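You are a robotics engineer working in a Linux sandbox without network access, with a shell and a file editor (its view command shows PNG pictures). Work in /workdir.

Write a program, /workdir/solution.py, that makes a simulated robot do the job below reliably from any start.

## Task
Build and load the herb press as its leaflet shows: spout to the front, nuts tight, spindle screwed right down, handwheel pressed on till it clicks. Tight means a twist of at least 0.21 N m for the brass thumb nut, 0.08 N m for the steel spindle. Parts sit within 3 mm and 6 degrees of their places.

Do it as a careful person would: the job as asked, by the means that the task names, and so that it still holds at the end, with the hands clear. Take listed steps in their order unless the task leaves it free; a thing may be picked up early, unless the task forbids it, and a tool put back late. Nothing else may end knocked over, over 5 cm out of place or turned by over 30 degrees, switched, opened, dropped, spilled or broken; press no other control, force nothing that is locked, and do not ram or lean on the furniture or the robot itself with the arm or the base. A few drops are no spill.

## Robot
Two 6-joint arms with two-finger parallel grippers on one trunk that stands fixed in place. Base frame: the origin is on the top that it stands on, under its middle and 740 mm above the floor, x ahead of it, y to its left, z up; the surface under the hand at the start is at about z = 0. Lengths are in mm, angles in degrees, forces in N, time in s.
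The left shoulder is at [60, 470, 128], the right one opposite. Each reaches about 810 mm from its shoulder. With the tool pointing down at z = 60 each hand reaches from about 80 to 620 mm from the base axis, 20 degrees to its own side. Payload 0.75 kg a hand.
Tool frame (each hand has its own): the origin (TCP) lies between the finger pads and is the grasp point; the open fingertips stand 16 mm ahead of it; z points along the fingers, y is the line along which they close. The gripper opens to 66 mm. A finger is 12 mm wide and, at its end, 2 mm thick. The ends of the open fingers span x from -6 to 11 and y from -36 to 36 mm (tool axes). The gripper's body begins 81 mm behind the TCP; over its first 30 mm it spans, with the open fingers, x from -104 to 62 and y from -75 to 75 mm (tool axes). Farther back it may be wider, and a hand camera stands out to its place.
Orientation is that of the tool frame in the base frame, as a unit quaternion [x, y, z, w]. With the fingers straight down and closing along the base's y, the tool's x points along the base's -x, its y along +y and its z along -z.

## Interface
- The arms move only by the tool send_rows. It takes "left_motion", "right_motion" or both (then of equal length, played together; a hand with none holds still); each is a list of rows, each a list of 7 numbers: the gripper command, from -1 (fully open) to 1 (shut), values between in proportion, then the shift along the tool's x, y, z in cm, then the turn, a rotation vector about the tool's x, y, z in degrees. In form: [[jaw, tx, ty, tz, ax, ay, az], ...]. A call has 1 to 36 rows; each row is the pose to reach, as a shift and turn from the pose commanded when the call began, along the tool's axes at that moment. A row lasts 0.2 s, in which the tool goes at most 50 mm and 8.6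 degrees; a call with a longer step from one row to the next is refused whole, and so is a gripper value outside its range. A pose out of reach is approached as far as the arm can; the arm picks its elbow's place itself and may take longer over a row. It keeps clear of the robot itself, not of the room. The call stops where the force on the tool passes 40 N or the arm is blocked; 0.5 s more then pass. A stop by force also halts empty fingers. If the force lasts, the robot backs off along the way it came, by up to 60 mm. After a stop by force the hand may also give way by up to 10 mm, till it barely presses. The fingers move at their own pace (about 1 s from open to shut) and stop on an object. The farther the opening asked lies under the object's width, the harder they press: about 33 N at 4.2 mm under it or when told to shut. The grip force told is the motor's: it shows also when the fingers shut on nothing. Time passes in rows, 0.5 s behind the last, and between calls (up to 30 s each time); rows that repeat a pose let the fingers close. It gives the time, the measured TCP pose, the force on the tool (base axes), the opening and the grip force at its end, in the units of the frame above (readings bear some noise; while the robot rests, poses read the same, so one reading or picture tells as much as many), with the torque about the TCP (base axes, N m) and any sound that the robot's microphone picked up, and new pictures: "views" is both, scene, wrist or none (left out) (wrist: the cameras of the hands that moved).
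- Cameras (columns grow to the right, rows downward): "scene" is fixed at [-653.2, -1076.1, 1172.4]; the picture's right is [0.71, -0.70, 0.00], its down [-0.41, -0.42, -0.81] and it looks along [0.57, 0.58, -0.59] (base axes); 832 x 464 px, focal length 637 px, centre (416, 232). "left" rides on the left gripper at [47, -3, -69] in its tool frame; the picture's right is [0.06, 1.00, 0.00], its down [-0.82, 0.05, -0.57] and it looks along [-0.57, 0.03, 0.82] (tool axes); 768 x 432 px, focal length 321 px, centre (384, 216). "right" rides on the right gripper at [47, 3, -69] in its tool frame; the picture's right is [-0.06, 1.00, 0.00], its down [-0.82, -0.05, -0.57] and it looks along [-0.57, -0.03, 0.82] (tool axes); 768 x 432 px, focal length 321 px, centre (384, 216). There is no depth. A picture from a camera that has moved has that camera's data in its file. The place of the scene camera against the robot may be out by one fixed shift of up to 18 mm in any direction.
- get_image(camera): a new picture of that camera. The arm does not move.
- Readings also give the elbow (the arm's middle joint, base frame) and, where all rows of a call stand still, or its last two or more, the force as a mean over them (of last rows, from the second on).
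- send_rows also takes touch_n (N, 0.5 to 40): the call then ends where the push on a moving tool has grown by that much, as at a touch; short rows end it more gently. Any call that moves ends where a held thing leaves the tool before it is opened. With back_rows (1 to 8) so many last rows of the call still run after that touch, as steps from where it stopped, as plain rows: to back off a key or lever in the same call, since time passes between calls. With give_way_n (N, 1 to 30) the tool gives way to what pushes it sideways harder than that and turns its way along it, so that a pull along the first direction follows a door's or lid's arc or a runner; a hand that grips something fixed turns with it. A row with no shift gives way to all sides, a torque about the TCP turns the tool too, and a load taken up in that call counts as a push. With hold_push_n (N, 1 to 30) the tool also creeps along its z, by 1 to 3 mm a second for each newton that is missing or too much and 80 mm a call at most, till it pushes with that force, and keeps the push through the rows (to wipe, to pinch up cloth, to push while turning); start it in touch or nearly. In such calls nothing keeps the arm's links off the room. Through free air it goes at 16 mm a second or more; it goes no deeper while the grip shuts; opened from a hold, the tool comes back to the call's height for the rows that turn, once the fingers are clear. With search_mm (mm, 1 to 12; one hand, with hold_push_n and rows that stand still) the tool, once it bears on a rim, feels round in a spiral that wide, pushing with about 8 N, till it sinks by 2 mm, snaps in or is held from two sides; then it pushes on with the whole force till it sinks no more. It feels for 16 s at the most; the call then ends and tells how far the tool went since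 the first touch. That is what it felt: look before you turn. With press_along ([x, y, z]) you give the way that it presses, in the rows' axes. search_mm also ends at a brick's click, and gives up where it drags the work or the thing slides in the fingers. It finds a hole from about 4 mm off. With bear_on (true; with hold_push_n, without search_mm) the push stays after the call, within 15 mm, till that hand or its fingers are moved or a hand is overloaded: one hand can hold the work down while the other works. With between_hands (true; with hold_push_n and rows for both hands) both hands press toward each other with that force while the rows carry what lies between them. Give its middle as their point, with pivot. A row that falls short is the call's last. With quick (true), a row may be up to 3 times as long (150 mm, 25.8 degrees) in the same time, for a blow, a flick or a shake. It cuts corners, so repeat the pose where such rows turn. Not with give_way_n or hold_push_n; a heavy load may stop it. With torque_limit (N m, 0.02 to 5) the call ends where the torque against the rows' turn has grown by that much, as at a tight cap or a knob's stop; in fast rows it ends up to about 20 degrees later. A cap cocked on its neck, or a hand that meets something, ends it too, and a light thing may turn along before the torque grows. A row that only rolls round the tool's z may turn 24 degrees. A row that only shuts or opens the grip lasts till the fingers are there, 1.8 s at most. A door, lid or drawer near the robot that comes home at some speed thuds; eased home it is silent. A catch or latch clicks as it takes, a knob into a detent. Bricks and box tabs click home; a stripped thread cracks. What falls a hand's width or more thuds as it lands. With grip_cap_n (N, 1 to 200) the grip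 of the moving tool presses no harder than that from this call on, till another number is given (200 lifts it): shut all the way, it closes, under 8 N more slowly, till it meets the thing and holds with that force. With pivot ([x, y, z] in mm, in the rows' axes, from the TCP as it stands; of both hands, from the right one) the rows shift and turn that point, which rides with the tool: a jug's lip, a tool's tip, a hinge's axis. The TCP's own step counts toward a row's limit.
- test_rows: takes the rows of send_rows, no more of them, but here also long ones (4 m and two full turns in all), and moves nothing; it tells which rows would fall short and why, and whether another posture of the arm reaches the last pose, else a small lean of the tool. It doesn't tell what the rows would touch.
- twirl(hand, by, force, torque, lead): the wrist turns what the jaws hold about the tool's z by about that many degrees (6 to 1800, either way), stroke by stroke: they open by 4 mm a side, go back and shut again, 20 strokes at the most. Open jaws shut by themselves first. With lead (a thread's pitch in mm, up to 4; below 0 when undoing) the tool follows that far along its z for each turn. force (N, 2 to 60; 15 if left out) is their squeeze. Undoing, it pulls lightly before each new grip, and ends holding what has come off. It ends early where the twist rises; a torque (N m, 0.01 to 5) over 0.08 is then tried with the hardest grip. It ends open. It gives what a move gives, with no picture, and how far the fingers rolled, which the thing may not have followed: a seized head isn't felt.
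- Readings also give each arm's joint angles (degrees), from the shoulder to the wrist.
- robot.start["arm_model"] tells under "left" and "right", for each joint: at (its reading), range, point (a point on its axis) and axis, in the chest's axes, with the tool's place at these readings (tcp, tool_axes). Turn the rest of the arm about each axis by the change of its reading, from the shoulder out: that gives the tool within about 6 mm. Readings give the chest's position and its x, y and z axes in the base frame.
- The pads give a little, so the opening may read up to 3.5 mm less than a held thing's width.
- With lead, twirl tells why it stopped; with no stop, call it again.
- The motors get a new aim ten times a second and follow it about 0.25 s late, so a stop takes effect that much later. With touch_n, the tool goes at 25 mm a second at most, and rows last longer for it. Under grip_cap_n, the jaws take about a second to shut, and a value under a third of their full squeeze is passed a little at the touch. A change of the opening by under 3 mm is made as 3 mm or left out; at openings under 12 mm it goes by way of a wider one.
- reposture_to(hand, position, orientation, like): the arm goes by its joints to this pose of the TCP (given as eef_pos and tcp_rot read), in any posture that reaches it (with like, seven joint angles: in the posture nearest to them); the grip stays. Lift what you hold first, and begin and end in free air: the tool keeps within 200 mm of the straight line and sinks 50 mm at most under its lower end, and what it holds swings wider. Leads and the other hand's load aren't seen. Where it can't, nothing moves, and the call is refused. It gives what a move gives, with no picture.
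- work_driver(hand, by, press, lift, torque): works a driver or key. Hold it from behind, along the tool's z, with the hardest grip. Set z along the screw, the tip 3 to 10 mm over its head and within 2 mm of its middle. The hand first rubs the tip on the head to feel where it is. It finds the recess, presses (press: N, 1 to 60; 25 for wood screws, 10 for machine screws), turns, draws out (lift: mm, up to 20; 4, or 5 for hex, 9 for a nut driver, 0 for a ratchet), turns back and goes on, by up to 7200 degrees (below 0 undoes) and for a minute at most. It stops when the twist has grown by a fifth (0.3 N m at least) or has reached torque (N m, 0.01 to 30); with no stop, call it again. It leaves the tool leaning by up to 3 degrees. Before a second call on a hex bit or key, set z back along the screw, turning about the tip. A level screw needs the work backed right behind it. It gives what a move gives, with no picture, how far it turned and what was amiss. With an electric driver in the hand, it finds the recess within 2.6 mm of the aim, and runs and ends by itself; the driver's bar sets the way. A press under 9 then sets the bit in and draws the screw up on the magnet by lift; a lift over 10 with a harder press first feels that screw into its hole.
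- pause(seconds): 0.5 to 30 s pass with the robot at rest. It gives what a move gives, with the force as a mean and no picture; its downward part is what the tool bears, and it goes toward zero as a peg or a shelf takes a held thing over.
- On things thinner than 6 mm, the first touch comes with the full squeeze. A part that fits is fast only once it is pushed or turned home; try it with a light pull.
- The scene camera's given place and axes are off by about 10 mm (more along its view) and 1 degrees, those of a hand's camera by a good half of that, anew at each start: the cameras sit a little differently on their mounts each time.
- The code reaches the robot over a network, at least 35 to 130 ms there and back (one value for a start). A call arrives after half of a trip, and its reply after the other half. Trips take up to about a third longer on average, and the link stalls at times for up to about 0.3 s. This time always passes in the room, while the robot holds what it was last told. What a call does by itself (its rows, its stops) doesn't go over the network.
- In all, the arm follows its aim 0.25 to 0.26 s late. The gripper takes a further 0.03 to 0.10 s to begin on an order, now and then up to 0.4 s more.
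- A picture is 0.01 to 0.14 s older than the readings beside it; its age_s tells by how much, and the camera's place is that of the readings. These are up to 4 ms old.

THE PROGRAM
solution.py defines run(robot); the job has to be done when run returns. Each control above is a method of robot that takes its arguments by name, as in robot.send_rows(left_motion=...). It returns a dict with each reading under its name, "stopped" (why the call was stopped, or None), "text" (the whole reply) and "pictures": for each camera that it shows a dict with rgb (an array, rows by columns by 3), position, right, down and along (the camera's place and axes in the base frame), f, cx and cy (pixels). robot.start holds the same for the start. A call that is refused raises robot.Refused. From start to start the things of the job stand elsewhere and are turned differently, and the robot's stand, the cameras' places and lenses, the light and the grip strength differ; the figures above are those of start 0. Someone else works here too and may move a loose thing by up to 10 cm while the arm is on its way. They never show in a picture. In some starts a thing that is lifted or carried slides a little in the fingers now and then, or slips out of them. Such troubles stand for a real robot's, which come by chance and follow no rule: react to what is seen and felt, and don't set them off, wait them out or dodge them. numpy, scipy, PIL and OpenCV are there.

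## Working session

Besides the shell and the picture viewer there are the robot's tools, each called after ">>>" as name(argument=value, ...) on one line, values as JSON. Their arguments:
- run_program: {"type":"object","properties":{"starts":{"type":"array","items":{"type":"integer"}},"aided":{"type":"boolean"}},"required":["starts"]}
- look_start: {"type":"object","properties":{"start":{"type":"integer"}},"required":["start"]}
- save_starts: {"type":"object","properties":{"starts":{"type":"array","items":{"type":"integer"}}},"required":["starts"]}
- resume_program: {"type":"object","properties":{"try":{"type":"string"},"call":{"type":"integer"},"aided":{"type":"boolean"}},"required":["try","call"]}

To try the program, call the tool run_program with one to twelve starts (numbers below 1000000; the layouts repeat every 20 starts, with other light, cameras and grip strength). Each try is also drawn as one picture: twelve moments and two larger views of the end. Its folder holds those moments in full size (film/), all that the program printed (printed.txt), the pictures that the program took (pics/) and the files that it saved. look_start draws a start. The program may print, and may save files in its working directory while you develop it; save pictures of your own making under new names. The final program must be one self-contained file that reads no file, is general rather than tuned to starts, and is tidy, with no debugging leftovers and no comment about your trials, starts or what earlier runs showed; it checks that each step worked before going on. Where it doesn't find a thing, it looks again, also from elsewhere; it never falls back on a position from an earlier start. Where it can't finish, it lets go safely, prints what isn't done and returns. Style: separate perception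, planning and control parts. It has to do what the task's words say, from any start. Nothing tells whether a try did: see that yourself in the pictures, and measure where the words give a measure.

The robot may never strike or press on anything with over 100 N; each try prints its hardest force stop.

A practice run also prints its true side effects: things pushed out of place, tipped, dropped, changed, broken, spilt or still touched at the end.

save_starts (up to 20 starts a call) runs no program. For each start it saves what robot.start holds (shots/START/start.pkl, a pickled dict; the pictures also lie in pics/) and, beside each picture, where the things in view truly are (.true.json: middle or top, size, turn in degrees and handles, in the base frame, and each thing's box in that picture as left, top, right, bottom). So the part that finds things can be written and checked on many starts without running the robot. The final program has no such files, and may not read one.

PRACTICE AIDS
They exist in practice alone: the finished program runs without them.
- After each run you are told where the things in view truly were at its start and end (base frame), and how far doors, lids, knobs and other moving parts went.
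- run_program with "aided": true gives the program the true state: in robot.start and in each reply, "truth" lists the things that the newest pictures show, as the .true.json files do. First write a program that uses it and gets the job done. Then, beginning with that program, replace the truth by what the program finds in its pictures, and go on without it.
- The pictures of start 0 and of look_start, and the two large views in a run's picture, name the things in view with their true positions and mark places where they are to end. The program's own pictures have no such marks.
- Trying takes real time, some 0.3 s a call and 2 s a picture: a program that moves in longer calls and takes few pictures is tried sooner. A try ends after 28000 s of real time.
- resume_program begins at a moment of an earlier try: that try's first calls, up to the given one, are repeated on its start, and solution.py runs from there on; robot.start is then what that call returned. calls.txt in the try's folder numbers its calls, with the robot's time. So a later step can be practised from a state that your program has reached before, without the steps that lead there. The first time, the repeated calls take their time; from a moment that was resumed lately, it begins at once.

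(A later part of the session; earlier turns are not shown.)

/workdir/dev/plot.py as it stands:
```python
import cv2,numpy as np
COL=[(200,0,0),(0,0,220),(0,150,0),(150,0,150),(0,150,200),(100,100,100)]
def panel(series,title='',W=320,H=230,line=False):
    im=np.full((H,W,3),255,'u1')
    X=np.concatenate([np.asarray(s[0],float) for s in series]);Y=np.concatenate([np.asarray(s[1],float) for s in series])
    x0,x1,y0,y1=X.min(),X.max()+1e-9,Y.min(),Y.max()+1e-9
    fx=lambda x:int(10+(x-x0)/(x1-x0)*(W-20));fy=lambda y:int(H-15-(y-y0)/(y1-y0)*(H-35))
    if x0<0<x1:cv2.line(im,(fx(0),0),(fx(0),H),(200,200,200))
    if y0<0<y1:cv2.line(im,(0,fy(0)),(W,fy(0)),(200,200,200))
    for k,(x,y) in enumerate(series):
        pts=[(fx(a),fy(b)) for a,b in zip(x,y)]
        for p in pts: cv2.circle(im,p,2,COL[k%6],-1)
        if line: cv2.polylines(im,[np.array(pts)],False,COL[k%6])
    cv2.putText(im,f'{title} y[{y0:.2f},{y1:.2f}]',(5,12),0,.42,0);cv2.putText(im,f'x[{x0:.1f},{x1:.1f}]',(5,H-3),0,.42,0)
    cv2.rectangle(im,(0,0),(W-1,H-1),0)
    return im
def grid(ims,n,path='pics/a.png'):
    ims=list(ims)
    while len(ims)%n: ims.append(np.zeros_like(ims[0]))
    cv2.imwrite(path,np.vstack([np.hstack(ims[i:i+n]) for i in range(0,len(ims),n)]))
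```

```bash
cd /workdir && sed -n '/==== .*sieve/,$p' runs/067_start51005/trace.txt | cut -c1-200 | head -90; sed -n 1520,1778p solution.py
```

```text
==== #69 t=110.7 sieve
#69 t=110.7 PICK sieve left 0 True [-19.1 264.5 22.0][0.0 0.0 0.0]
  #72 pic24 0.43/12      locate sieve 0.73/310 [-24.7 268.6 22.4][-0.1 0.0 -30.0] err[-5.7 3.6 0.4] true[-19 265 27] tilt 0
  #73 align True off [-0.3 -0.5 0.0 -0.1 -0.0 -0.1] h4.2 [-30 -0 124 -2 54 -2]
  #74 pic25 0.42/13      locate sieve 0.70/359 [-25.5 269.1 22.8][-0.2 0.1 -30.0] err[-6.5 4.1 0.8] true[-19 265 27] tilt 0
  #74 align True off [0.5 -1.0 0.0 -0.0 0.0 -0.1] h3.8 [-30 -0 124 -2 54 -2]
  #75 align True off [-0.1 0.3 0.0 -0.0 -0.4 0.2] h2.7 
  #77 dip to 29.8 short -0.6 xy [-0.9 0.7] F [-1.9, 0.2, -0.3]
  #80 TROUBLE the sieve was missed by the fingers
==== #80 t=126.8 sieve
  #84 pic26 0.62/204 [1.0 -0.3 1.5]  #86 pic27 0.48/94 [0.4 -0.8 0.9]  find 2 0.71 [-19.4 266.2 22.0][0.0 0.0 0.0] 0  err[-0.4 1.2 0.0] true[-19 265 27] tilt 0
  #88 pic28 0.56/73 [0.5 -0.5 0.5]  #90 pic29 0.56/351 [2.0 -0.8 -0.0]  find 4 0.71 [-19.5 266.6 22.0][0.0 0.0 0.0] 0  err[-0.5 1.6 0.0] true[-19 265 27] tilt 0
#90 t=142.1 PICK sieve left 8 True [-19.5 266.6 22.0][0.0 0.0 0.0]
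  #92 pic30 0.49/8      locate sieve 0.74/297 [-23.2 267.5 22.9][0.0 0.0 -30.0] err[-4.2 2.5 0.9] true[-19 265 27] tilt 0
  #93 align True off [1.3 0.3 0.0 0.1 0.1 -0.0] h5.7 [-30 -5 130 -2 45 -2]
  #94 pic31 0.48/8      locate sieve 0.69/353 [-23.4 267.9 23.4][-0.2 0.2 -30.0] err[-4.5 2.9 1.4] true[-19 265 27] tilt 0
  #94 align True off [1.7 -0.2 0.0 0.2 0.2 -0.1] h5.2 [-30 -5 130 -2 45 -2]
  #95 align True off [0.2 0.4 0.0 -0.0 -0.0 0.1] h4.6 
  #97 dip to 30.9 short 0.1 xy [0.1 0.2] F [0.3, 0.0, 1.8]
  #100 TROUBLE the sieve was missed by the fingers
==== #100 t=162.0 sieve
  #103 pic32 0.64/191 [-0.1 -0.0 -0.0]  #105 pic33 0.51/93 [-0.0 -0.1 0.1]  find 2 0.61 [-17.8 271.4 22.0][0.0 0.0 0.0] 0  err[0.2 0.4 0.0] true[-18 271 27] tilt 0
  #107 pic34 0.56/72 [-0.0 -0.1 0.1]  #109 pic35 0.57/352 [0.5 -0.6 -0.0]  find 4 0.6 [-18.4 272.3 22.0][0.0 0.0 0.0] 0  err[-0.4 1.3 0.0] true[-18 271 27] tilt 0
#109 t=175.8 PICK sieve left 0 True [-18.4 272.3 22.0][0.0 0.0 0.0]
  #111 pic36 0.39/10      locate sieve 0.74/364 [-20.2 272.1 23.3][-0.0 0.0 -30.0] err[-2.2 1.1 1.3] true[-18 271 27] tilt 0
  #112 align True off [0.5 -0.7 0.0 0.2 0.1 0.3] h5.7 [-29 -1 124 -2 54 -2]
  #113 pic37 0.00/0      locate sieve 0.69/349 [-20.7 272.4 23.5][-0.1 0.1 -30.0] err[-2.7 1.4 1.5] true[-18 271 27] tilt 0
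  #113 align True off [1.1 -1.1 0.0 0.3 0.2 0.3] h5.4 [-29 -1 124 -2 54 -2]
  #114 align True off [1.0 -0.5 0.0 0.0 0.0 -0.3] h4.9 
  #117 dip to 30.5 short -1.0 xy [-0.2 0.3] F [-0.3, -0.1, 0.4]
  #120 TROUBLE the sieve was missed by the fingers
==== #120 t=196.2 sieve
  #123 pic38 0.64/160 [-0.0 -0.1 0.0]  #125 pic39 0.49/97 [0.1 -0.1 0.1]  find 2 0.61 [-13.6 270.9 24.4][0.0 0.0 180.0] 180  err[4.4 -0.1 -7.6] true[-18 271 27] tilt 0
  #127 pic40 0.54/76 [0.0 0.1 -0.1]  #129 pic41 0.57/331 [0.4 -0.3 -0.2]  find 4 0.6 [-14.3 271.5 26.4][0.0 0.0 180.0] 180  err[3.7 0.5 -5.6] true[-18 271 27] tilt 0
  #129 TROUBLE no way was found to bring the sieve to its place
==== #129 t=210.9 sieve
  #129 TROUBLE no way was found to bring the sieve to its place
==== #129 t=210.9 sieve
  #129 TROUBLE no way was found to bring the sieve to its place
==== #129 t=210.9 sieve
  #129 TROUBLE no way was found to bring the sieve to its place
==== #129 t=210.9 sieve
  #129 TROUBLE no way was found to bring the sieve to its place
==== #129 t=210.9 sieve
  #129 TROUBLE no way was found to bring the sieve to its place
==== #129 t=210.9 sieve
  #129 TROUBLE no way was found to bring the sieve to its place
==== #129 t=210.9 sieve
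  #129 TROUBLE no way was found to bring the sieve to its place
==== #129 t=210.9 sieve
  #129 TROUBLE no way was found to bring the sieve to its place
  #129 TROUBLE no way was found to bring the sieve to its place
end 130 231.4 317 77
# Planning: which hand takes a part, how, and along which way
# ======================================================================================

def shortfall(value, wanted):
    return max(1 - value / wanted, 0) ** 2


class Obstacles:
    """Points on all that a hand must keep clear of, except one thing."""

    WIDE, NARROW = 13.0, 7.0

    def __init__(self, scene, without=None):
        self.bodies = scene.bodies(without)
        self.known = np.vstack([body.cloud for body in self.bodies + ROBOT_BODIES])
        self.guessed = scene.table.cloud

    @staticmethod
    def _clearance(body, cloud):
        low, high = body.bounds
        near = cloud[(cloud[:, 2] > low[2] - 30) & (cloud[:, 1] > low[1] - 30) & (cloud[:, 1] < high[1] + 30)]
        near = near[(near[:, 0] > low[0] - 30) & (near[:, 0] < high[0] + 30)]
        return min(body.distance(near).min(), 30) if len(near) else 30

    def _finger_cost(self, tool, gap):
        fingers = Body(finger_shape(round(gap)), tool)
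        clear = self._clearance(fingers, self.known)
        if -0.3 < clear < 7:
            clear = min(clear, self.finger_room(tool, gap))
        if clear < -0.3 or fingers.bounds[0][2] < 0.5:
            return np.inf
        return 2 * shortfall(clear, 7) + shortfall(self._clearance(fingers, self.guessed), 9)

    def cost(self, tool, width):
        """How cramped a hand is that opens around something this wide, and how far it had best open.

        The cost is infinite where the hand would touch something.
        """
        palm, wide = Body(PALM, tool), min(width + self.WIDE, FULL_GAP)
        clear = min(self._clearance(palm, self.known), palm.bounds[0][2])
        if clear < 4:
            return np.inf, wide
        cost, gap = self._finger_cost(tool, wide), wide
        if cost > 0.6 and width + self.NARROW < wide:
            cost, gap = min((cost, gap), (self._finger_cost(tool, width + self.NARROW) + 0.6, width + self.NARROW))
        return cost + 3 * shortfall(clear, 25) + shortfall(self._clearance(palm, self.guessed), 20), gap

    def clearance(self, tool, gap, hold=None):
        """The least distance from a hand, with what it holds, to anything."""
        bodies = [Body(finger_shape(round(gap)), tool), Body(PALM, tool)]
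        bodies += [Body(hold.thing.kind.shape, tool @ hold.grip)] if hold else []
        return min(min(self._clearance(body, self.known), self._clearance(body, self.guessed) + 6,
                       body.bounds[0][2]) for body in bodies)

    def finger_room(self, tool, gap):
        """The least distance from the ends of the fingers to a known body."""
        ends = carry(tool, finger_ends(round(gap)))
        return min(body.distance(ends).min() for body in self.bodies)

    def room(self, tool):
        """The least distance from an empty hand to anything, however far it opens."""
        return min(self.clearance(tool, gap) for gap in (0, FULL_GAP / 2, FULL_GAP))


@dataclass
class Move:
    """One carry: an arm takes a thing by a grasp to a goal, which is a stopover unless it is final."""
    arm: object
    grasp: Grasp
    goal: np.ndarray
    final: bool = True


class Planner:
    """Chooses grasps, stopovers and routes; it counts how often an arm has failed to get hold of a thing by a grasp."""

    STOPOVER_COST, FAILURE_COST, MARGIN = 3.0, 1.5, 20.0

    def __init__(self, scene, arms):
        self.scene, self.arms = scene, arms
        self.failures = Counter()

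    @staticmethod
    def posture_cost(arm, tool, rise, least_slack):
        """How awkward a pose of the tool, and the pose so much above it, are for an arm."""
        if tool[2, 2] > -0.45:
            return np.inf
        slack = min(arm.calibration.slack(shifted(tool, z * UP)) for z in (0, rise))
        if slack < least_slack:
            return np.inf
        q, off_plumb = arm.calibration.rough_joints(tool), np.pi - tilt_of(tool)
        return (1.5 * shortfall(slack, 14) + 0.25 * (q[5] / np.pi) ** 2 + 0.3 * (q[3] / np.pi) ** 2
                + 0.5 * (off_plumb / (25 * DEG)) ** 2 + 80 * tool[2, 1] ** 2)

    def best_twin(self, arm, kind, pose, tool_in_part, width, obstacles, rise, least_slack=-5):
        """Of the poses that are the same to a part as this one, the handiest: (cost, pose)."""
        options = [(self.posture_cost(arm, pose @ twin @ tool_in_part, rise, least_slack), pose @ twin)
                   for twin in kind.twins]
        best = np.inf, None
        for cost, option in sorted(options, key=lambda item: item[0]):
            if cost >= best[0]:
                break
            cost += obstacles.cost(option @ tool_in_part, width)[0]
            if cost < best[0]:
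                best = cost, option
        return best

    def _costs(self, kind, pose, obstacles, choices, rise=15, taking=False):
        """The cost of each (arm, grasp) for setting down or taking a part at this pose, where it is possible."""
        costs = {}
        for arm, grasp in choices:
            tool_in_part = grasp.approach if taking else grasp.pose
            cost, _ = self.best_twin(arm, kind, pose, tool_in_part, grasp.width, obstacles, rise, 0)
            costs[arm, grasp] = cost + taking * grasp.cost
        return {choice: cost for choice, cost in costs.items() if cost < np.inf}

    def _choices(self, kind, most_lean=np.pi):
        return [(arm, grasp) for arm in self.arms for grasp in kind.grasps if abs(grasp.lean) <= most_lean]

    def _picks(self, thing, obstacles, most_lean=np.pi):
        """The cost of each (arm, grasp) by which a thing can be taken where it is."""
        costs = self._costs(thing.kind, thing.pose, obstacles, self._choices(thing.kind, most_lean), taking=True)
        return {choice: cost + self.FAILURE_COST * self.failures[(thing, *choice)] for choice, cost in costs.items()}

    def regrasp(self, thing, most_lean):
        """The handiest way to take hold of a thing where it is."""
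        costs = self._picks(thing, Obstacles(self.scene, thing), most_lean)
        if not costs:
            raise Trouble(f"no hand reaches the {thing.kind.name}")
        return Move(*min(costs, key=lambda choice: costs[choice] + abs(choice[1].lean) / (2 * DEG)), thing.pose)

    def carry(self, thing, goal, rise):
        """The next move that brings a thing toward its goal, and the cost of the whole way."""
        kind, obstacles = thing.kind, Obstacles(self.scene, thing)
        picks = self._picks(thing, obstacles)
        places = self._costs(kind, goal, obstacles, self._choices(kind), rise)
        options = [(picks[choice] + cost, Move(*choice, goal)) for choice, cost in places.items() if choice in picks]
        direct = min([cost for cost, _ in options], default=np.inf)
        if picks and places and direct > min(picks.values()) + min(places.values()) + self.STOPOVER_COST + 0.5:
            options += self._stopovers(thing, obstacles, picks, places)
        if not options:
            raise Trouble(f"no way was found to bring the {kind.name} to its place")
        return min(options, key=lambda option: option[0])

    def aside(self, thing):
        """A move that puts a thing down on a free spot."""
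        obstacles = Obstacles(self.scene, thing)
        picks = self._picks(thing, obstacles)
        options = picks and self._stopovers(thing, obstacles, picks, dict.fromkeys(self._choices(thing.kind, 0.3), 0))
        if not options:
            raise Trouble(f"the {thing.kind.name} can't be moved out of the way")
        return min(options, key=lambda option: option[0])[1]

    def _stopovers(self, thing, obstacles, picks, places):
        """Ways by a spot on the table where the part is put down and taken anew."""
        kind = thing.kind
        picks, places = ({choice: costs[choice] for choice in sorted(costs, key=costs.get)[:30]}
                         for costs in (picks, places))
        turns = [frame(rotation=rot_z(yaw * DEG)) for yaw in range(0, 360, 45)]
        rests = [] if kind is SPINDLE else turns[:1] if kind.round else turns
        if tilt_of(thing.pose) > 0.5 or kind is SPINDLE:
            rests += [turn @ rest for turn in turns for rest in kind.tipped]
        options = []
        for spot in self._free_spots(kind, obstacles, *(min(costs, key=costs.get)[0] for costs in (picks, places))):
            for pose in (shifted(rest, spot - carry(rest, (0, 0, kind.height / 2)) * [1, 1, 0]) for rest in rests):
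                down = self._costs(kind, pose, obstacles, picks)
                up = self._costs(kind, pose, obstacles, places, taking=True)
                if down and up:
                    first = min(down, key=lambda choice: down[choice] + picks[choice])
                    cost = down[first] + picks[first] + min(up[choice] + places[choice] for choice in up)
                    options.append((cost + self.STOPOVER_COST, Move(*first, pose, final=False)))
        return options

    def _free_spots(self, kind, obstacles, *arms, count=5):
        """A few spots of bare table, apart from each other, that are near to these arms."""
        spots = level_grid((110, -380), (520, 380), 15, 0).reshape(-1, 3)
        room = np.minimum(cKDTree(obstacles.known[:, :2]).query(spots[:, :2])[0],
                          [self.scene.table.room_at(spot) for spot in spots]) - kind.span
        reach = np.max([np.linalg.norm((spots - arm.linkage.shoulder)[:, :2], axis=1) for arm in arms], axis=0)
        cost = np.maximum(reach - 500, 0) / 40 + np.maximum(55 - room, 0) / 25 + np.abs(spots[:, 0] - 250) / 500
        chosen = []
        for spot in spots[room > 10][np.argsort(cost[room > 10])]:
            if len(chosen) < count and all(np.linalg.norm(spot - other) > 40 for other in chosen):
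                chosen.append(spot)
        return chosen

    def way_out(self, thing):
        """The least shift that draws a thing on the table out from under the spout."""
        if self.scene.fitted and thing.body.bounds[0][2] < PLATE_TOP - 6:
            pan = self.scene.in_press(PAN).body.cloud
            column = np.vstack([pan - drop * UP for drop in (0, 8, 16, 24)])
            for shift in np.outer(stations(0, -45, -3), self.scene.base[:3, 0]):
                if thing.body.distance(column - shift).min() > 4:
                    return shift
        return np.zeros(3)

    def release_pose(self, hold, goal):
        """The lowest pose, at or a little above a goal, at which the fingers have room to let go of a thing."""
        obstacles = Obstacles(self.scene, hold.thing)
        for pose in (shifted(goal, rise * UP) for rise in stations(0, 10, 0.5)):
            if min(obstacles.finger_room(hold.tool_for(pose), hold.grasp.width + more) for more in (0, 3, 6)) > 1.5:
                return pose
        return goal

    def viewpoint(self, arm, point, distance, slant, heading=None):
        """A handy pose from which a hand's camera sees a point from this far, this much off the vertical."""
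        obstacles, options = Obstacles(self.scene), []
        ahead = np.arctan2(*(point - arm.linkage.shoulder)[1::-1])
        headings = range(-120, 121, 30) if heading is None else [heading]
        for turn, pitch in itertools.product(headings, range(-30, 41, 10)):
            facing = rot_z(ahead + turn * DEG)
            eye = point + distance * facing @ [-np.sin(slant), 0, np.cos(slant)]
            axes = facing @ rot_y(-pitch * DEG) @ FINGERS_DOWN
            tool = arm.calibration.reachable(frame(eye - axes @ arm.camera.mount[:3, 3], axes))
            aside = carry(inverse(tool @ arm.camera.mount), point)
            aside = np.linalg.norm(aside[:2]) / max(aside[2], 1)
            cost = self.posture_cost(arm, tool, 0, -5) + 6 * aside ** 2 + 0.3 * np.linalg.norm(
                twist_between(arm.pose, tool)[3:])
            if cost < np.inf and aside < 0.45 and obstacles.room(tool) > 12:
                options.append((cost, tool))
        return min(options, key=lambda option: option[0])[1] if options else None

    def route(self, arm, tool, hold=None):
        """Postures that take an arm, clear of everything, to a pose of its tool."""
        obstacles = Obstacles(self.scene, hold.thing if hold else None)
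        start, goal = arm.q, arm.calibration.posture(tool)
        best = -np.inf, None
        for back, inward, level in itertools.product((0, 45), (0, 90, -70), (0, 110, 150, 190, 230, 280)):
            way = self._climb(arm, start, back, level, inward) + self._climb(arm, goal, back, level, inward)[::-1]
            margin, least = self._margin(arm, way, obstacles, hold)
            if margin >= 0:
                return way[1:]
            if least > 0 and margin > best[0]:
                best = margin, way[1:]
        if best[1] is None:
            raise Trouble(f"the {arm.side} arm finds no free way")
        return best[1]

    def _climb(self, arm, q, back, level, inward):
        """Postures from q so far back along the fingers, straight up to a level, and there in toward the shoulder."""
        poses = [arm.calibration.pose(q) @ frame(-distance * UP) for distance in stations(0, back, 45)]
        poses += [shifted(poses[-1], rise * UP) for rise in stations(0, max(level - poses[-1][2, 3], 0), 45)[1:]]
        if inward:
            poses.append(shifted(poses[-1], inward * unit((arm.linkage.shoulder - poses[-1][:3, 3]) * [1, 1, 0])))
        return [q] + [arm.calibration.posture(pose) for pose in poses[1:]]

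    def _margin(self, arm, way, obstacles, hold):
        """By how much a way is clearer than it need be, and its least clearance; near its ends less is asked."""
        postures = [way[0]]
        for a, b in zip(way, way[1:]):
            postures += list(np.linspace(a, b, int(np.abs((b - a) * [5, 5, 5, 2, 2, 1]).max() / 0.17) + 2)[1:])
        poses = np.array([arm.calibration.pose(q) for q in postures])
        gone = np.r_[0, np.cumsum(np.linalg.norm(np.diff(poses[:, :3, 3], axis=0), axis=1))]
        clear = np.array([obstacles.clearance(pose, arm.gap, hold) for pose in poses])
        wanted = np.minimum(np.minimum(clear[0] + 0.25 * gone, clear[-1] + 0.25 * (gone[-1] - gone)) - 4, self.MARGIN)
        return (clear - wanted).min(), clear.min() - min(clear[0], clear[-1], 2) + 2


# ======================================================================================
```

```bash
cd /workdir && sed -n 287,396p solution.py; sed -n 890,1064p solution.py
```

```text
# Models: the robot
# ======================================================================================

FULL_GAP = 66.0
FINGERTIP = 16.0
FINGERTIPS = np.array([0, 0, FINGERTIP - 4])
FINGERS_DOWN = np.diag([-1.0, 1.0, -1.0])


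def camera_mount(side):
    """The nominal pose of a hand's camera in its tool frame."""
    sign = 1 if side == "left" else -1
    along = unit([-0.5735, sign * 0.0345, 0.8185])
    down = unit(np.cross(along, [sign * 0.06, 0.9982, 0]))
    return frame([47.8, -sign * 2.8, -68.1], np.c_[np.cross(down, along), down, along])


def finger_solids(gap):
    solids = []
    for side in (-1, 1):
        tip = [(x, y, FINGERTIP) for x in (-1.5, 8.4) for y in (0, 1.85)]
        knuckle = [(x, y, -35) for x in (-20.2, 18.5) for y in (5.2, 24.4)]
        heel = [(x, y, -52) for x in (-28, 28) for y in (3, 30)]
        root = [(x, y, -81) for x in (-22, 22) for y in (3, 30)]
        for corners in (tip + knuckle, knuckle + heel + root):
            solids.append(Hull([(x, side * (gap / 2 + y), z) for x, y, z in corners]))
    return solids


@functools.lru_cache(maxsize=200)
def finger_shape(gap):
    """The fingers at an opening, with the edges that the hand's own camera sees."""
    shape = Shape(1.0, (-1, -1, -1)).solid(*finger_solids(gap))
    for side in (-1, 1):
        inner, outer = side * gap / 2, side * (gap / 2 + 1.85)
        shape.line((-2.1, inner + side * 0.16, 14.5), (-19.6, inner + side * 5.08, -33.5))
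        shape.line((0.0, inner, FINGERTIP), (6.9, inner, FINGERTIP))
        shape.line((8.7, outer + side * 0.68, 14.5), (15.5, outer + side * 15.75, -19.7))
    return shape


def finger_ends(gap):
    """Points along the edges of the fingers' last stretch."""
    return np.vstack([edge for end in finger_shape(gap).solids[::2]
                      for edge in np.linspace(end.corners[:4], end.corners[4:], 14)[:8]])


# The gripper behind its fingers, in the tool frame: rail, camera, the housing opposite it, and wrist.
PALM = Shape().solid(block((-26, 26), (-75, 75), (-118, -81)), block((36, 64), (-16, 16), (-92, -62)),
                     block((-106, -30), (-24, 24), (-158, -100)), block((-34, 40), (-34, 34), (-230, -81)))

# The robot's fixed parts: the post between the arms, and the foot of each arm.
ROBOT_BODIES = [Body(Shape().solid(Tube(24, 0, 620)), frame(rotation=rot_y(-12 * DEG))),
                Body(Shape().solid(Tube(48, 0, 45), Tube(70, 0, 165, at=(60, 470)), Tube(70, 0, 165, at=(60, -470))))]


class Linkage:
    """The kinematics of one arm: waist, shoulder, elbow and a wrist whose three axes meet."""

    UPPER_ARM, CRANK, FOREARM, HAND, REACH = 305.85, 11.227 * DEG, 300.0, 199.8, 599.0
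    LOW = np.array([-76, -90, 0, -120, 9, -172]) * DEG
    HIGH = np.array([76, 68, 165, 120, 124, 172]) * DEG

    def __init__(self, shoulder):
        self.shoulder = np.array(shoulder, float)

    def chain(self, q):
        """The tool's pose, and a point on and the direction of each joint's axis."""
        waist = rot_z(q[0])
        elbow = self.shoulder + self.UPPER_ARM * waist @ rot_y(q[1] + self.CRANK)[:, 2]
        forearm = waist @ rot_y(q[1] + q[2])
        wrist = elbow + self.FOREARM * forearm[:, 2]
        rolled = forearm @ rot_z(q[3])
        tool = rolled @ rot_y(q[4]) @ rot_z(q[5])
        points = np.array([self.shoulder, self.shoulder, elbow, wrist, wrist, wrist])
        axes = np.array([UP, waist[:, 1], waist[:, 1], forearm[:, 2], rolled[:, 1], tool[:, 2]])
        return frame(wrist + self.HAND * tool[:, 2], tool), points, axes

    def forward(self, q):
        return self.chain(q)[0]

    def jacobian(self, q, point=None):
        """The twist at a point (the TCP if none is given) that each joint causes."""
        pose, points, axes = self.chain(q)
        return np.vstack([np.cross(axes, (pose[:3, 3] if point is None else point) - points).T, axes.T])

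    def solve(self, pose):
        """The joint angles for a tool pose, elbow up; beyond reach the arm is stretched out."""
        wrist = self.wrist(pose) - self.shoulder
        upper, fore = self.UPPER_ARM, self.FOREARM
        bend = math.acos(min(max((wrist @ wrist - upper ** 2 - fore ** 2) / (2 * upper * fore), -1), 1))
        waist = math.atan2(wrist[1], wrist[0])
        lean = (math.atan2(math.hypot(wrist[0], wrist[1]), wrist[2])
                - math.atan2(fore * math.sin(bend), upper + fore * math.cos(bend)))
        rest = (rot_z(waist) @ rot_y(lean + bend)).T @ pose[:3, :3]
        return np.array([waist, lean - self.CRANK, bend + self.CRANK, math.atan2(rest[1, 2], rest[0, 2]),
                         math.acos(min(max(rest[2, 2], -1), 1)), math.atan2(rest[2, 1], -rest[2, 0])])

    def wrist(self, pose):
        return pose[:3, 3] - self.HAND * pose[:3, 2]

    def leant(self, pose, pivot):
        """The pose, leant about a point as little as it takes for the wrist to be within reach."""
        home, back = self.shoulder - pivot, self.wrist(pose) - pivot
        most = (home @ home + back @ back - self.REACH ** 2) / (2 * np.linalg.norm(home) * np.linalg.norm(back))
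        excess = np.arccos(np.clip(unit(home) @ unit(back), -1, 1)) - np.arccos(np.clip(most, -1, 1))
        return pose if excess <= 0 else motion(np.r_[0, 0, 0, excess * unit(np.cross(back, home))], pivot) @ pose


# ======================================================================================
# Perception: where a hand truly is
# ======================================================================================

class Calibration:
    """Learns from sightings of the press where a tool truly is at given joint readings.

    Its parameters are the joints' offsets, the sag of four joints under the hand's weight,
    a shift of the whole arm and a displacement of the tool. What they leave unexplained is
    kept as a local correction that fades with the change of posture and with age.
    """

    PRIOR = np.r_[np.array([1.2, 1.0, 1.0, 2.8, 2.0, 2.8]) * DEG, np.full(4, 0.5 * DEG),
                  12, 12, 1.0, 0.35, 0.35, 0.6, 0.15 * DEG, 0.15 * DEG]
    LOCAL_JOINTS = np.array([0.04, 0.06, 0.06, 0.1, 0.1, 0.1]) * DEG
    LOCAL_REACH, MEMORY = 0.3, 36

    def __init__(self, linkage):
        self.linkage = linkage
        self.values = np.zeros(len(self.PRIOR))
        self.sightings = []
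        self._weights, self._inverse, self._slopes, self._local = np.zeros(0), np.zeros((0, 0)), [], []

    def _levers(self, q):
        pose, points, axes = self.linkage.chain(q)
        torques = np.cross(UP, pose[:3, 3] - 100 * pose[:3, 2] - points[1:5])
        return (torques * axes[1:5]).sum(axis=1) / 300

    def _offsets(self, q):
        return self.values[:6] + np.r_[0, self.values[6:10] * self._levers(q), 0]

    def _tool(self):
        return frame(self.values[13:16], rot_exp([*self.values[16:18], 0]))

    def _modelled(self, q):
        return shifted(self.linkage.forward(q + self._offsets(q)) @ self._tool(), self.values[10:13])

    def _slope(self, q):
        """The tool's twist for a change of each parameter."""
        joints, axes = self.linkage.jacobian(q), self.linkage.forward(q)[:3, :3]
        tool = np.block([[axes, np.zeros((3, 2))], [np.zeros((3, 3)), axes[:, :2]]])
        return np.hstack([joints, joints[:, 1:5] * self._levers(q), np.eye(6)[:, :3], tool])

    def _local_root(self, q):
        return np.hstack([self.linkage.jacobian(q) * self.LOCAL_JOINTS, 0.25 * np.eye(6)[:, :3]])

    def _local_link(self, q, age):
        """The covariance of the local correction at q with that at each sighting."""
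        postures = np.array([sighting[0] for sighting in self.sightings])
        ages = np.arange(len(postures))[::-1]
        near = np.exp(-0.5 * ((postures - q) ** 2).sum(axis=1) / self.LOCAL_REACH ** 2 - np.abs(ages - age) / 12)
        return (self._local_root(q) @ np.vstack(self._local).T) * np.repeat(near, 6)

    def _correction(self, q):
        return self._local_link(q, 0) @ self._weights if self.sightings else np.zeros(6)

    def pose(self, q):
        return displaced(self._modelled(q), self._correction(q))

    def rough_joints(self, pose):
        """The joint readings for a true pose, to within a few millimetres."""
        return self.linkage.solve(shifted(pose, -self.values[10:13])) - self.values[:6]

    def slack(self, pose):
        """What an arm has to spare at a pose: the least of degrees in a joint and of mm in reach."""
        q, linkage = self.rough_joints(pose), self.linkage
        reach = np.linalg.norm(linkage.wrist(pose) - self.values[10:13] - linkage.shoulder)
        joints = np.minimum(q - linkage.LOW, linkage.HIGH - q) / DEG * [3, 1, 1, 1, 1, 1] - 5
        return min(joints.min(), linkage.REACH - reach)

    def reachable(self, pose, point=(0, 0, 0)):
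        """The pose, leant if need be about a point that rides with the tool."""
        pose = shifted(pose, -self.values[10:13])
        return shifted(self.linkage.leant(pose, carry(pose, point)), self.values[10:13])

    def posture(self, pose):
        """The joint readings that bring the tool nearest to a pose."""
        return np.clip(self.joints(self.reachable(pose)), self.linkage.LOW, self.linkage.HIGH)

    def joints(self, pose):
        """The joint readings at which the tool truly has this pose."""
        q = self.rough_joints(pose)
        for _ in range(2):
            plain = shifted(displaced(pose, -self._correction(q)), -self.values[10:13]) @ inverse(self._tool())
            q = self.linkage.solve(plain) - self._offsets(q)
        return q

    def doubt(self, q):
        """The covariance of the tool's pose at these readings."""
        slope, root = self._slope(q) * self.PRIOR, self._local_root(q)
        cov = slope @ slope.T + root @ root.T
        if self.sightings:
            link = slope @ self._slopes.T + self._local_link(q, 0)
            cov = cov - link @ self._inverse @ link.T
        return cov + spread(0.3, 0.08)

    def add(self, q, pose, information):
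        """Takes in a sighting: the tool's true pose at readings q, and how well it was seen."""
        noise = np.linalg.inv(0.1 * information + np.linalg.inv(spread(100, 30))) + spread(0.12, 0.05)
        self.sightings.append((q, pose, noise))
        if len(self.sightings) > self.MEMORY:
            del self.sightings[self.MEMORY // 3]
        self._solve()

    def _solve(self):
        postures, poses, noises = zip(*self.sightings)
        self._slopes = np.vstack([self._slope(q) * self.PRIOR for q in postures])
        self._local = [self._local_root(q) for q in postures]
        local = np.vstack([self._local_link(q, len(postures) - 1 - i) for i, q in enumerate(postures)])
        self._inverse = np.linalg.inv(self._slopes @ self._slopes.T + local + linalg.block_diag(*noises))
        for _ in range(3):
            misses = np.concatenate([twist_between(self._modelled(q), pose) for q, pose in zip(postures, poses)])
            self._weights = self._inverse @ (misses + self._slopes @ (self.values / self.PRIOR))
            self.values = self.PRIOR * (self._slopes.T @ self._weights)

    def move_world(self, shift):
        """Follows a shift of the frame in which the sightings were given."""
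        self.sightings = [(q, shifted(pose, shift), noise) for q, pose, noise in self.sightings]
        if self.sightings:
            self._solve()


class Camera:
    """A hand's camera: how it sits on the hand, where that hand is, and how it shows the table's wood."""

    def __init__(self, side, linkage):
        self.side, self.mount = side, camera_mount(side)
        self.calibration = Calibration(linkage)
        self.wood = np.zeros(3)

    def learn_mount(self, shots):
        """Finds the camera's place on the hand from where it sees the fingers."""
        nominal, twists = camera_mount(self.side), []
        for shot in shots:
            view = View(shot.picture, nominal)
            fit = fit_bodies(view, [Body(finger_shape(round(shot.gap, 1)))], view.eye, spread(4, 0.4), width=9)
            twists.append((fit.score, twist_between(nominal, inverse(fit.motion) @ nominal)))
        best = max(score for score, _ in twists)
        self.mount = displaced(nominal, np.median([twist for score, twist in twists if score >= 0.9 * best], axis=0))


class Shot(View):
    """A picture from a hand's camera, placed by the joint readings that go with it."""

    def __init__(self, picture, camera, q, gap):
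        super().__init__(picture, None)
        self.picture, self.camera, self.q, self.gap = picture, camera, q, gap
        self.update()

    def update(self):
        """Places the shot anew by what the calibration has learnt."""
        self.tool = self.camera.calibration.pose(self.q)
        self.pose = self.tool @ self.camera.mount
        self.blockers = [Body(finger_shape(round(self.gap)), self.tool)]

    def doubt(self, point):
        """The covariance, about a point, of the scene's pose as this shot places it."""
        lever = np.eye(6)
        lever[:3, 3:] = np.cross(point - self.tool[:3, 3], np.eye(3))
        return lever @ self.camera.calibration.doubt(self.q) @ lever.T

    def tones(self, points):
        """Redness, blueness and brightness at these points, as logarithms against the table's wood.

        Overexposed red and green are made up for as in a colour between the wood's and white.
        """
        red, green, blue = np.moveaxis(np.log(self.colours(self.project(points)[0]) + 6), -1, 0)
        redness, blueness, _ = wood = self.camera.wood
        pale = np.interp(blue, (OVEREXPOSED - 0.15, OVEREXPOSED), (0, 0.22))
        green = np.where(np.minimum(red, green) > OVEREXPOSED, np.maximum(green, blue - blueness - pale), green)
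        pale = np.maximum(blue - green - blueness, 0)
        red = np.where(red > OVEREXPOSED, np.maximum(red, green + redness - 0.68 * pale), red)
        return np.stack([red - green, blue - green, green], axis=-1) - wood


# ======================================================================================
```

```bash
cd /workdir && sed -n 1373,1519p solution.py; sed -n '1,/==== .*sieve/p' runs/067_start51005/trace.txt | cut -c1-200 | tail -50; cat dev/core.py | head -60
```

```text
# Perception: keeping track of the scene
# ======================================================================================

class Trouble(Exception):
    """A step did not work."""


class Lost(Trouble):
    """A thing is not where it was believed to be."""

    def __init__(self, thing, why):
        super().__init__(f"the {thing.kind.name} {why}")
        thing.lost = True
        thing.misses.append(thing.middle)


class Scene:
    """All that is known of the table: the base, the parts and the rest."""

    def __init__(self, base):
        self.base = base
        self.things, self.fitted = [], []
        self.table = None

    def bodies(self, without=None):
        return base_bodies(self.base) + [thing.body for thing in self.things if thing is not without and not thing.lost]

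    def blockers(self, shot, point, without=None):
        """The known bodies that are near enough to the line of sight to hide what is around a point."""
        line = np.linspace(shot.eye, point, 12)
        return [body for body in self.bodies(without) if body.distance(line).min() < 130]

    def loose(self, kind):
        return [thing for thing in self.things if thing.kind is kind and thing not in self.fitted]

    def under(self, body):
        """The loose things that lie where a body is to be, or close below it."""
        points = np.vstack([body.cloud - drop * UP for drop in (0, 8, 16)])
        return [thing for thing in self.things
                if thing not in self.fitted and not thing.lost and thing.body.distance(points).min() < 5]

    def in_press(self, kind):
        return [thing for thing in self.fitted if thing.kind is kind][-1]

    def sight(self, shot):
        """Lets a hand take its bearings from the base, if its shot shows enough of it."""
        around = [thing.body for thing in self.things
                  if not thing.lost and np.linalg.norm(thing.middle - self.base[:3, 3]) < 330]
        return sight_base(shot, self.base, around)

    def locate(self, shot, thing, shift, turn, least_score=0.0):
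        """Fits a thing that may be off by so many mm and degrees; gives its pose, or None if it isn't there."""
        blockers = self.blockers(shot, thing.middle, thing)
        cov = spread(shift, np.multiply(turn, 1 if thing.kind.tilt_shows else (0.2, 0.2, 1))) + shot.doubt(thing.middle)
        fit = fit_bodies(shot, [thing.body], thing.middle, cov, blockers, width=6, size_doubt=0.01)
        seen = Thing(thing.kind, fit.motion @ thing.pose)
        colour = face_likeness(shot, seen, blockers)
        enough = 0.33 if colour is None else np.interp(colour, (0, 0.35), (0.37, 0.24))
        return seen.pose if fit.score > max(enough, least_score) and fit.count > 25 else None

    def shows_inside(self, shot, thing):
        """Whether a shot shows the cylinder in its place, and this thing's colour uppermost in it."""
        points = Tube(16, thing.kind.face, thing.kind.face + 0.1).surface(3) + thing.pose[:3, 3]
        points = points[shot.sees(points, self.blockers(shot, thing.middle, thing))]
        if len(points) < 25 or self.locate(shot, self.in_press(CYLINDER), 1.2, 0.5, 0.33) is None:
            return False
        tones = shot.tones(points)
        hues = {kind: likeness(tones, (*tone[:2], (-9, 9))).mean()
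                for kind, tone in ((SIEVE, YELLOW), (BAG, DIM_BROWN), (DIVIDER, WHITE))}
        return hues[thing.kind] >= max(*hues.values(), 0.2)


class Hold:
    """A thing in a hand; grip is its pose in the tool frame."""

    FIRM, SLID = spread((0.8, 0.3, 0.7), (0.5, 1.2, 1.5)), spread((3, 0.4, 4), (0.7, 5, 2))

    def __init__(self, thing, grasp, tool):
        self.thing, self.grasp, self.origin = thing, grasp, thing.pose
        planned = inverse(grasp.pose)
        pinch = carry(planned, grasp.pinch)
        actual = inverse(tool) @ thing.pose
        twist = np.r_[carry(actual, grasp.pinch) - pinch, twist_between(planned, actual)[3:]]
        self.grip = motion(twist * [1, 0, 1, 0, 1, 0], pinch) @ planned

    @property
    def foot(self):
        """The middle of the thing's underside, in the tool frame."""
        return self.grip[:3, 3]

    def tool_for(self, pose):
        return pose @ inverse(self.grip)

    def _fits(self, shot):
        """The fits of the thing to a shot, if it sits as expected and if it has slid."""
        pose = shot.tool @ self.grip
        axes = linalg.block_diag(shot.tool[:3, :3], shot.tool[:3, :3] * (1 if self.thing.kind.tilt_shows else 0.05))
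        pinch = carry(pose, self.grasp.pinch)
        spin = 2 * DEG * np.r_[np.cross(pose[:3, 2], pinch - pose[:3, 3]), pose[:3, 2]] * (not self.thing.kind.round)
        return [fit_bodies(shot, [Body(self.thing.kind.shape, pose)], pinch,
                           axes @ cov @ axes.T + np.outer(spin, spin), width=width, size_doubt=0.006)
                for cov, width in ((self.FIRM, 2.5), (self.SLID, 9))]

    def measure(self, shot):
        """Sees how the thing sits between the fingers; tells whether it could be made out."""
        firm, slid = self._fits(shot)
        fit = slid if slid.score > firm.score + 0.08 else firm
        if fit.score > 0.25:
            self.grip = inverse(shot.tool) @ fit.motion @ shot.tool @ self.grip
        self.thing.pose = shot.tool @ self.grip
        return fit.score > 0.25

    def seems_to_have_slid(self, shot):
        firm, slid = self._fits(shot)
        return slid.score > 1.35 * firm.score


def first_scene(sweeps):
    """Makes sense of the first shots, which are given as (camera, its shots) for each hand."""
    roughs = []
    for camera, shots in sweeps:
        camera.learn_mount(shots[:5])
        for shot in shots:
            shot.update()
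        learn_wood(camera, shots)
        roughs.append(blue_plate(shots))
    found = [pose for pose in roughs if pose is not None]
    if not found:
        raise Trouble("the base of the press was not found")
    base = displaced(found[0], twist_between(found[0], found[-1]) / 2)
    for (camera, shots), rough in zip(sweeps, roughs):
        if not calibrate(camera, shots, base if rough is None else rough, base):
            raise Trouble(f"the {camera.side} hand can't make out the base of the press")
    shift = -np.mean([camera.calibration.values[10:13] for camera, _ in sweeps], axis=0) * [1, 1, 0]
    scene, every = Scene(shifted(base, shift)), []
    for camera, shots in sweeps:
        camera.calibration.move_world(shift)
        every += shots
    for shot in every:
        shot.update()
    for kind, count in Counter(KIT).items():
        scene.things += find_laid_out(every, kind, count, scene.bodies() + ROBOT_BODIES)
    scene.table = TableMap(every, scene.bodies())
    return scene


# ======================================================================================
base [346.9 48.9 0.0] [0.0]
   drip pan [-147.5 -233.0 0.0][0.0 0.0 69.7] 
   crossbeam [-167.5 21.9 0.0][0.0 0.0 35.8] 
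   cylinder [-8.1 -259.2 0.0][0.0 0.0 0.0] 
   sieve [-19.1 264.5 22.0][0.0 0.0 0.0] 
   handwheel [-153.3 234.2 0.0][0.0 0.0 0.0] 
   herb bag [131.3 -85.0 0.0][0.0 0.0 0.0] 
   herb bag [58.7 -172.0 0.0][0.0 0.0 0.0] 
   divider [-28.2 184.8 22.0][0.0 0.0 0.0] 
   ram [121.7 -277.4 0.0][0.0 0.0 0.0] 
   pillar [117.4 249.4 10.0][0.0 0.0 0.0] 
   pillar [110.8 192.5 10.0][0.0 0.0 0.0] 
   thumb nut [48.0 213.8 10.0][0.0 0.0 0.0] 
   thumb nut [53.0 263.5 10.0][0.0 0.0 0.0] 
   spindle [49.8 159.1 10.0][0.0 0.0 0.0] 
==== #41 t=48.5 drip pan
#41 t=48.5 PICK drip pan right 20 True [-147.5 -233.0 0.0][0.0 0.0 69.7]
  #45 pic18 0.57/102 [-0.0 1.3 0.8]     locate drip pan 0.60/239 [-147.4 -235.0 -0.6][-0.2 0.4 69.7] err[-0.1 -1.8 -0.6] true[-151 -243 10] tilt 0 yaw -20.0
  #46 align True off [-1.0 -0.3 0.0 0.1 0.2 0.1] h5.1 [57 -8 140 -8 28 19]
  #47 pic19 0.57/111 [-0.2 0.3 -0.1]     locate drip pan 0.54/213 [-147.4 -234.6 -0.5][-0.2 0.4 69.7] err[-0.1 -1.4 -0.4] true[-151 -243 10] tilt 0 yaw -20.0
  #47 align True off [-1.1 -0.2 0.0 0.1 0.2 0.2] h4.8 [57 -8 140 -8 28 19]
  #48 align True off [-0.7 -0.7 0.0 0.0 -0.3 0.1] h3.7 
  #50 dip to 13.6 short -0.8 xy [-0.8 -1.2] F [-1.5, -0.6, 1.7]
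  #51 gripped gap 3.2 33.0 [-1.6 0.0 -0.2 -0.0 0.1 -0.0]
  #53 pic20 0.49/26      hold True 0.53/155 0.51/152 [0.3 -0.5 0.1 0.2 -0.2 -2.3] [-148.5 -237.4 26.5][-1.2 1.5 72.0]  err[0.1 -0.1 -1.3] true[-152 -247 38] tilt 1 yaw -18.0
  #56 pic21 0.64/135 [-0.3 -0.2 -0.2]     hold True 0.46/153 0.47/153 [-0.0 -0.7 0.5 0.5 -1.3 -2.4] [1.0 -0.9 71.8][-0.6 1.2 0.2]  err[0.4 -0.7 -2.3] true[-10 0 84] tilt 1 yaw -90.0
  #57 align True off [-1.3 -0.8 0.0 0.1 0.5 0.0] h0.8 [67 44 59 -17 78 96]
  #58 pic22 0.50/95 [0.5 0.2 0.3]     slid? False 0.48/153 0.48/155  err[2.1 -1.1 -1.7] true[-13 1 34] tilt 2 yaw -90.0
  #61 align True off [-0.4 0.1 0.0 0.1 0.0 -0.1] h2.5 
  #63 dip to 16.0 short -0.6 xy [-0.6 -1.0] F [-1.2, -1.2, -0.9]
  #64 dip to 14.0 short 0.2 xy [-0.9 -1.2] F [-1.9, -2.0, -1.8]
     let go gap 12.2
  #69 pic23 0.62/350 [-0.5 -0.1 -0.0]     locate drip pan 0.73/241 [-1.1 0.4 13.9][0.2 -1.1 0.0] err[0.4 0.2 -0.1] true[-12 0 24] tilt 0 yaw -90.0
     CHECKED [-1.0 0.0 -0.1]  err[0.4 0.2 -0.1] true[-12 0 24] tilt 0 yaw -90.0
==== #69 t=110.7 sieve
import pickle,sys,glob,json
for f in sorted(glob.glob('/workdir/src/*.py')): exec(compile(open(f).read(),f,'exec'))
from plot import *
np.set_printoptions(precision=2,suppress=True,linewidth=200)
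def campose(p):
    R=Rotation.from_matrix(np.array([p['right'],p['down'],p['along']]).T).as_matrix()
    return frame(p['position'],R)
def toolpose(r,h): return frame(r[h+'_eef_pos'],Rotation.from_quat(r[h+'_tcp_rot']).as_matrix())
def draw(view,bodies,blockers=(),z=2,crop=None,text=''):
    im=cv2.resize(view.rgb[:,:,::-1].clip(0,255).astype('u1'),None,fx=z,fy=z,interpolation=cv2.INTER_CUBIC)
    e=outline(view,bodies,blockers)
    for p,t in zip(e.pixels,e.tints): cv2.circle(im,tuple((((p+.5)*z-.5)*8).astype(int)),6,(0,255,0) if t.any() else (255,0,255),-1,cv2.LINE_AA,3)
    if crop is not None:
        if np.isscalar(crop):
            c=e.pixels.mean(0) if len(e) else np.array([384,216]); x=int(np.clip(c[0]-crop/2,0,768-crop));y=int(np.clip(c[1]-crop/2,0,432-crop));crop=(x,y,x+crop,y+crop)
        im=im[int(crop[1]*z):int(crop[1]*z)+int((crop[3]-crop[1])*z),int(crop[0]*z):int(crop[0]*z)+int((crop[2]-crop[0])*z)].copy()
    cv2.putText(im,text,(4,14),0,.5,(0,0,255),1,cv2.LINE_AA)
    return im
def calibrate_shape(build,par,free,groups,iters=4,sig=None,verbose=True):
    """groups: list of dict(views=[(view,arg)], pose=4x4 (world motion), pivot, cov). build(par,arg)->[Body]"""
    for it in range(iters):
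        n=len(free);H=np.diag([1/(sig or {}).get(k,5.)**2 for k in free]);g=np.zeros(n);keep=[];rs=[]
        wid=[2.5,1.6,1.1,.8][min(it,3)]
        for G in groups:
            A=[];B=[];Y=[];W=[]
            for view,arg in G['views']:
                mk=lambda p:[b.moved(G['pose']) for b in build(p,arg)]
                bodies=mk(par);e=outline(view,bodies)
                if len(e)<8: continue
                off,st=edge_candidates(view,e,np.ceil(2.5*wid+1),.8)
                sh=st**2*np.exp(-.5*(off/wid)**2);w=sh.sum(1)/(sh.sum(1)+.12);aim=(sh*off).sum(1)/(sh.sum(1)+1e-9)
                def pts(bs): return np.vstack([carry(b.pose,b.shape.edges(carry(inverse(b.pose),view.eye))[0]) for b in bs])
                cols=[]
                for k in free:
                    if k in('f','k1'):
                        d=e.pixels-view.centre
                        cols.append((d*e.normals).sum(1)*(.01 if k=='f' else .01*(d**2).sum(1)/view.focal**2)); continue
                    for eps in(1e-3,-1e-3):
                        P=pts(mk({**par,k:par[k]+eps}))
                        if len(P)==e.total: break
                    cols.append(((view.project(P[e.index])[0]-e.pixels)*e.normals).sum(1)/eps if len(P)==e.total else np.zeros(len(e)))
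                A.append(np.einsum('ni,nij->nj',e.normals,pixel_jacobian(view,e.points,G['pivot'])));B.append(np.array(cols).T);Y.append(aim);W.append(w)
            if not A: keep.append(None);continue
            A,B,Y,W=map(np.concatenate,(A,B,Y,W));rs.append(np.sqrt((W*Y**2).sum()/W.sum()))
            Pi=np.linalg.inv(G['cov']);x=np.r_[carry(G['pose'],G['pivot'])-G['pivot'],rot_log(G['pose'][:3,:3])]
            Haa=(A.T*W)@A+Pi;Hab=(A.T*W)@B;ga=(A.T*W)@Y-Pi@x
            H+=(B.T*W)@B-Hab.T@np.linalg.solve(Haa,Hab);g+=(B.T*W)@Y-Hab.T@np.linalg.solve(Haa,ga);keep.append((Haa,Hab,ga))
        d=np.linalg.solve(H,g);ex={}
        for k,v in zip(free,d):
            if k in('f','k1'): ex[k]=round(v,3)
            else: par[k]+=v
        for G,K in zip(groups,keep):
            if K is not None: G['pose']=motion(np.linalg.solve(K[0],K[2]-K[1]@d),G['pivot'])@G['pose']
    sd=np.sqrt(np.diag(np.linalg.inv(H)))
    if verbose: print('rms',np.round(np.mean(rs),2),ex,' '.join(f'{k}={par[k]:.2f}({s:.2f})' for k,s in zip(free,sd) if k in par))
    return par
```

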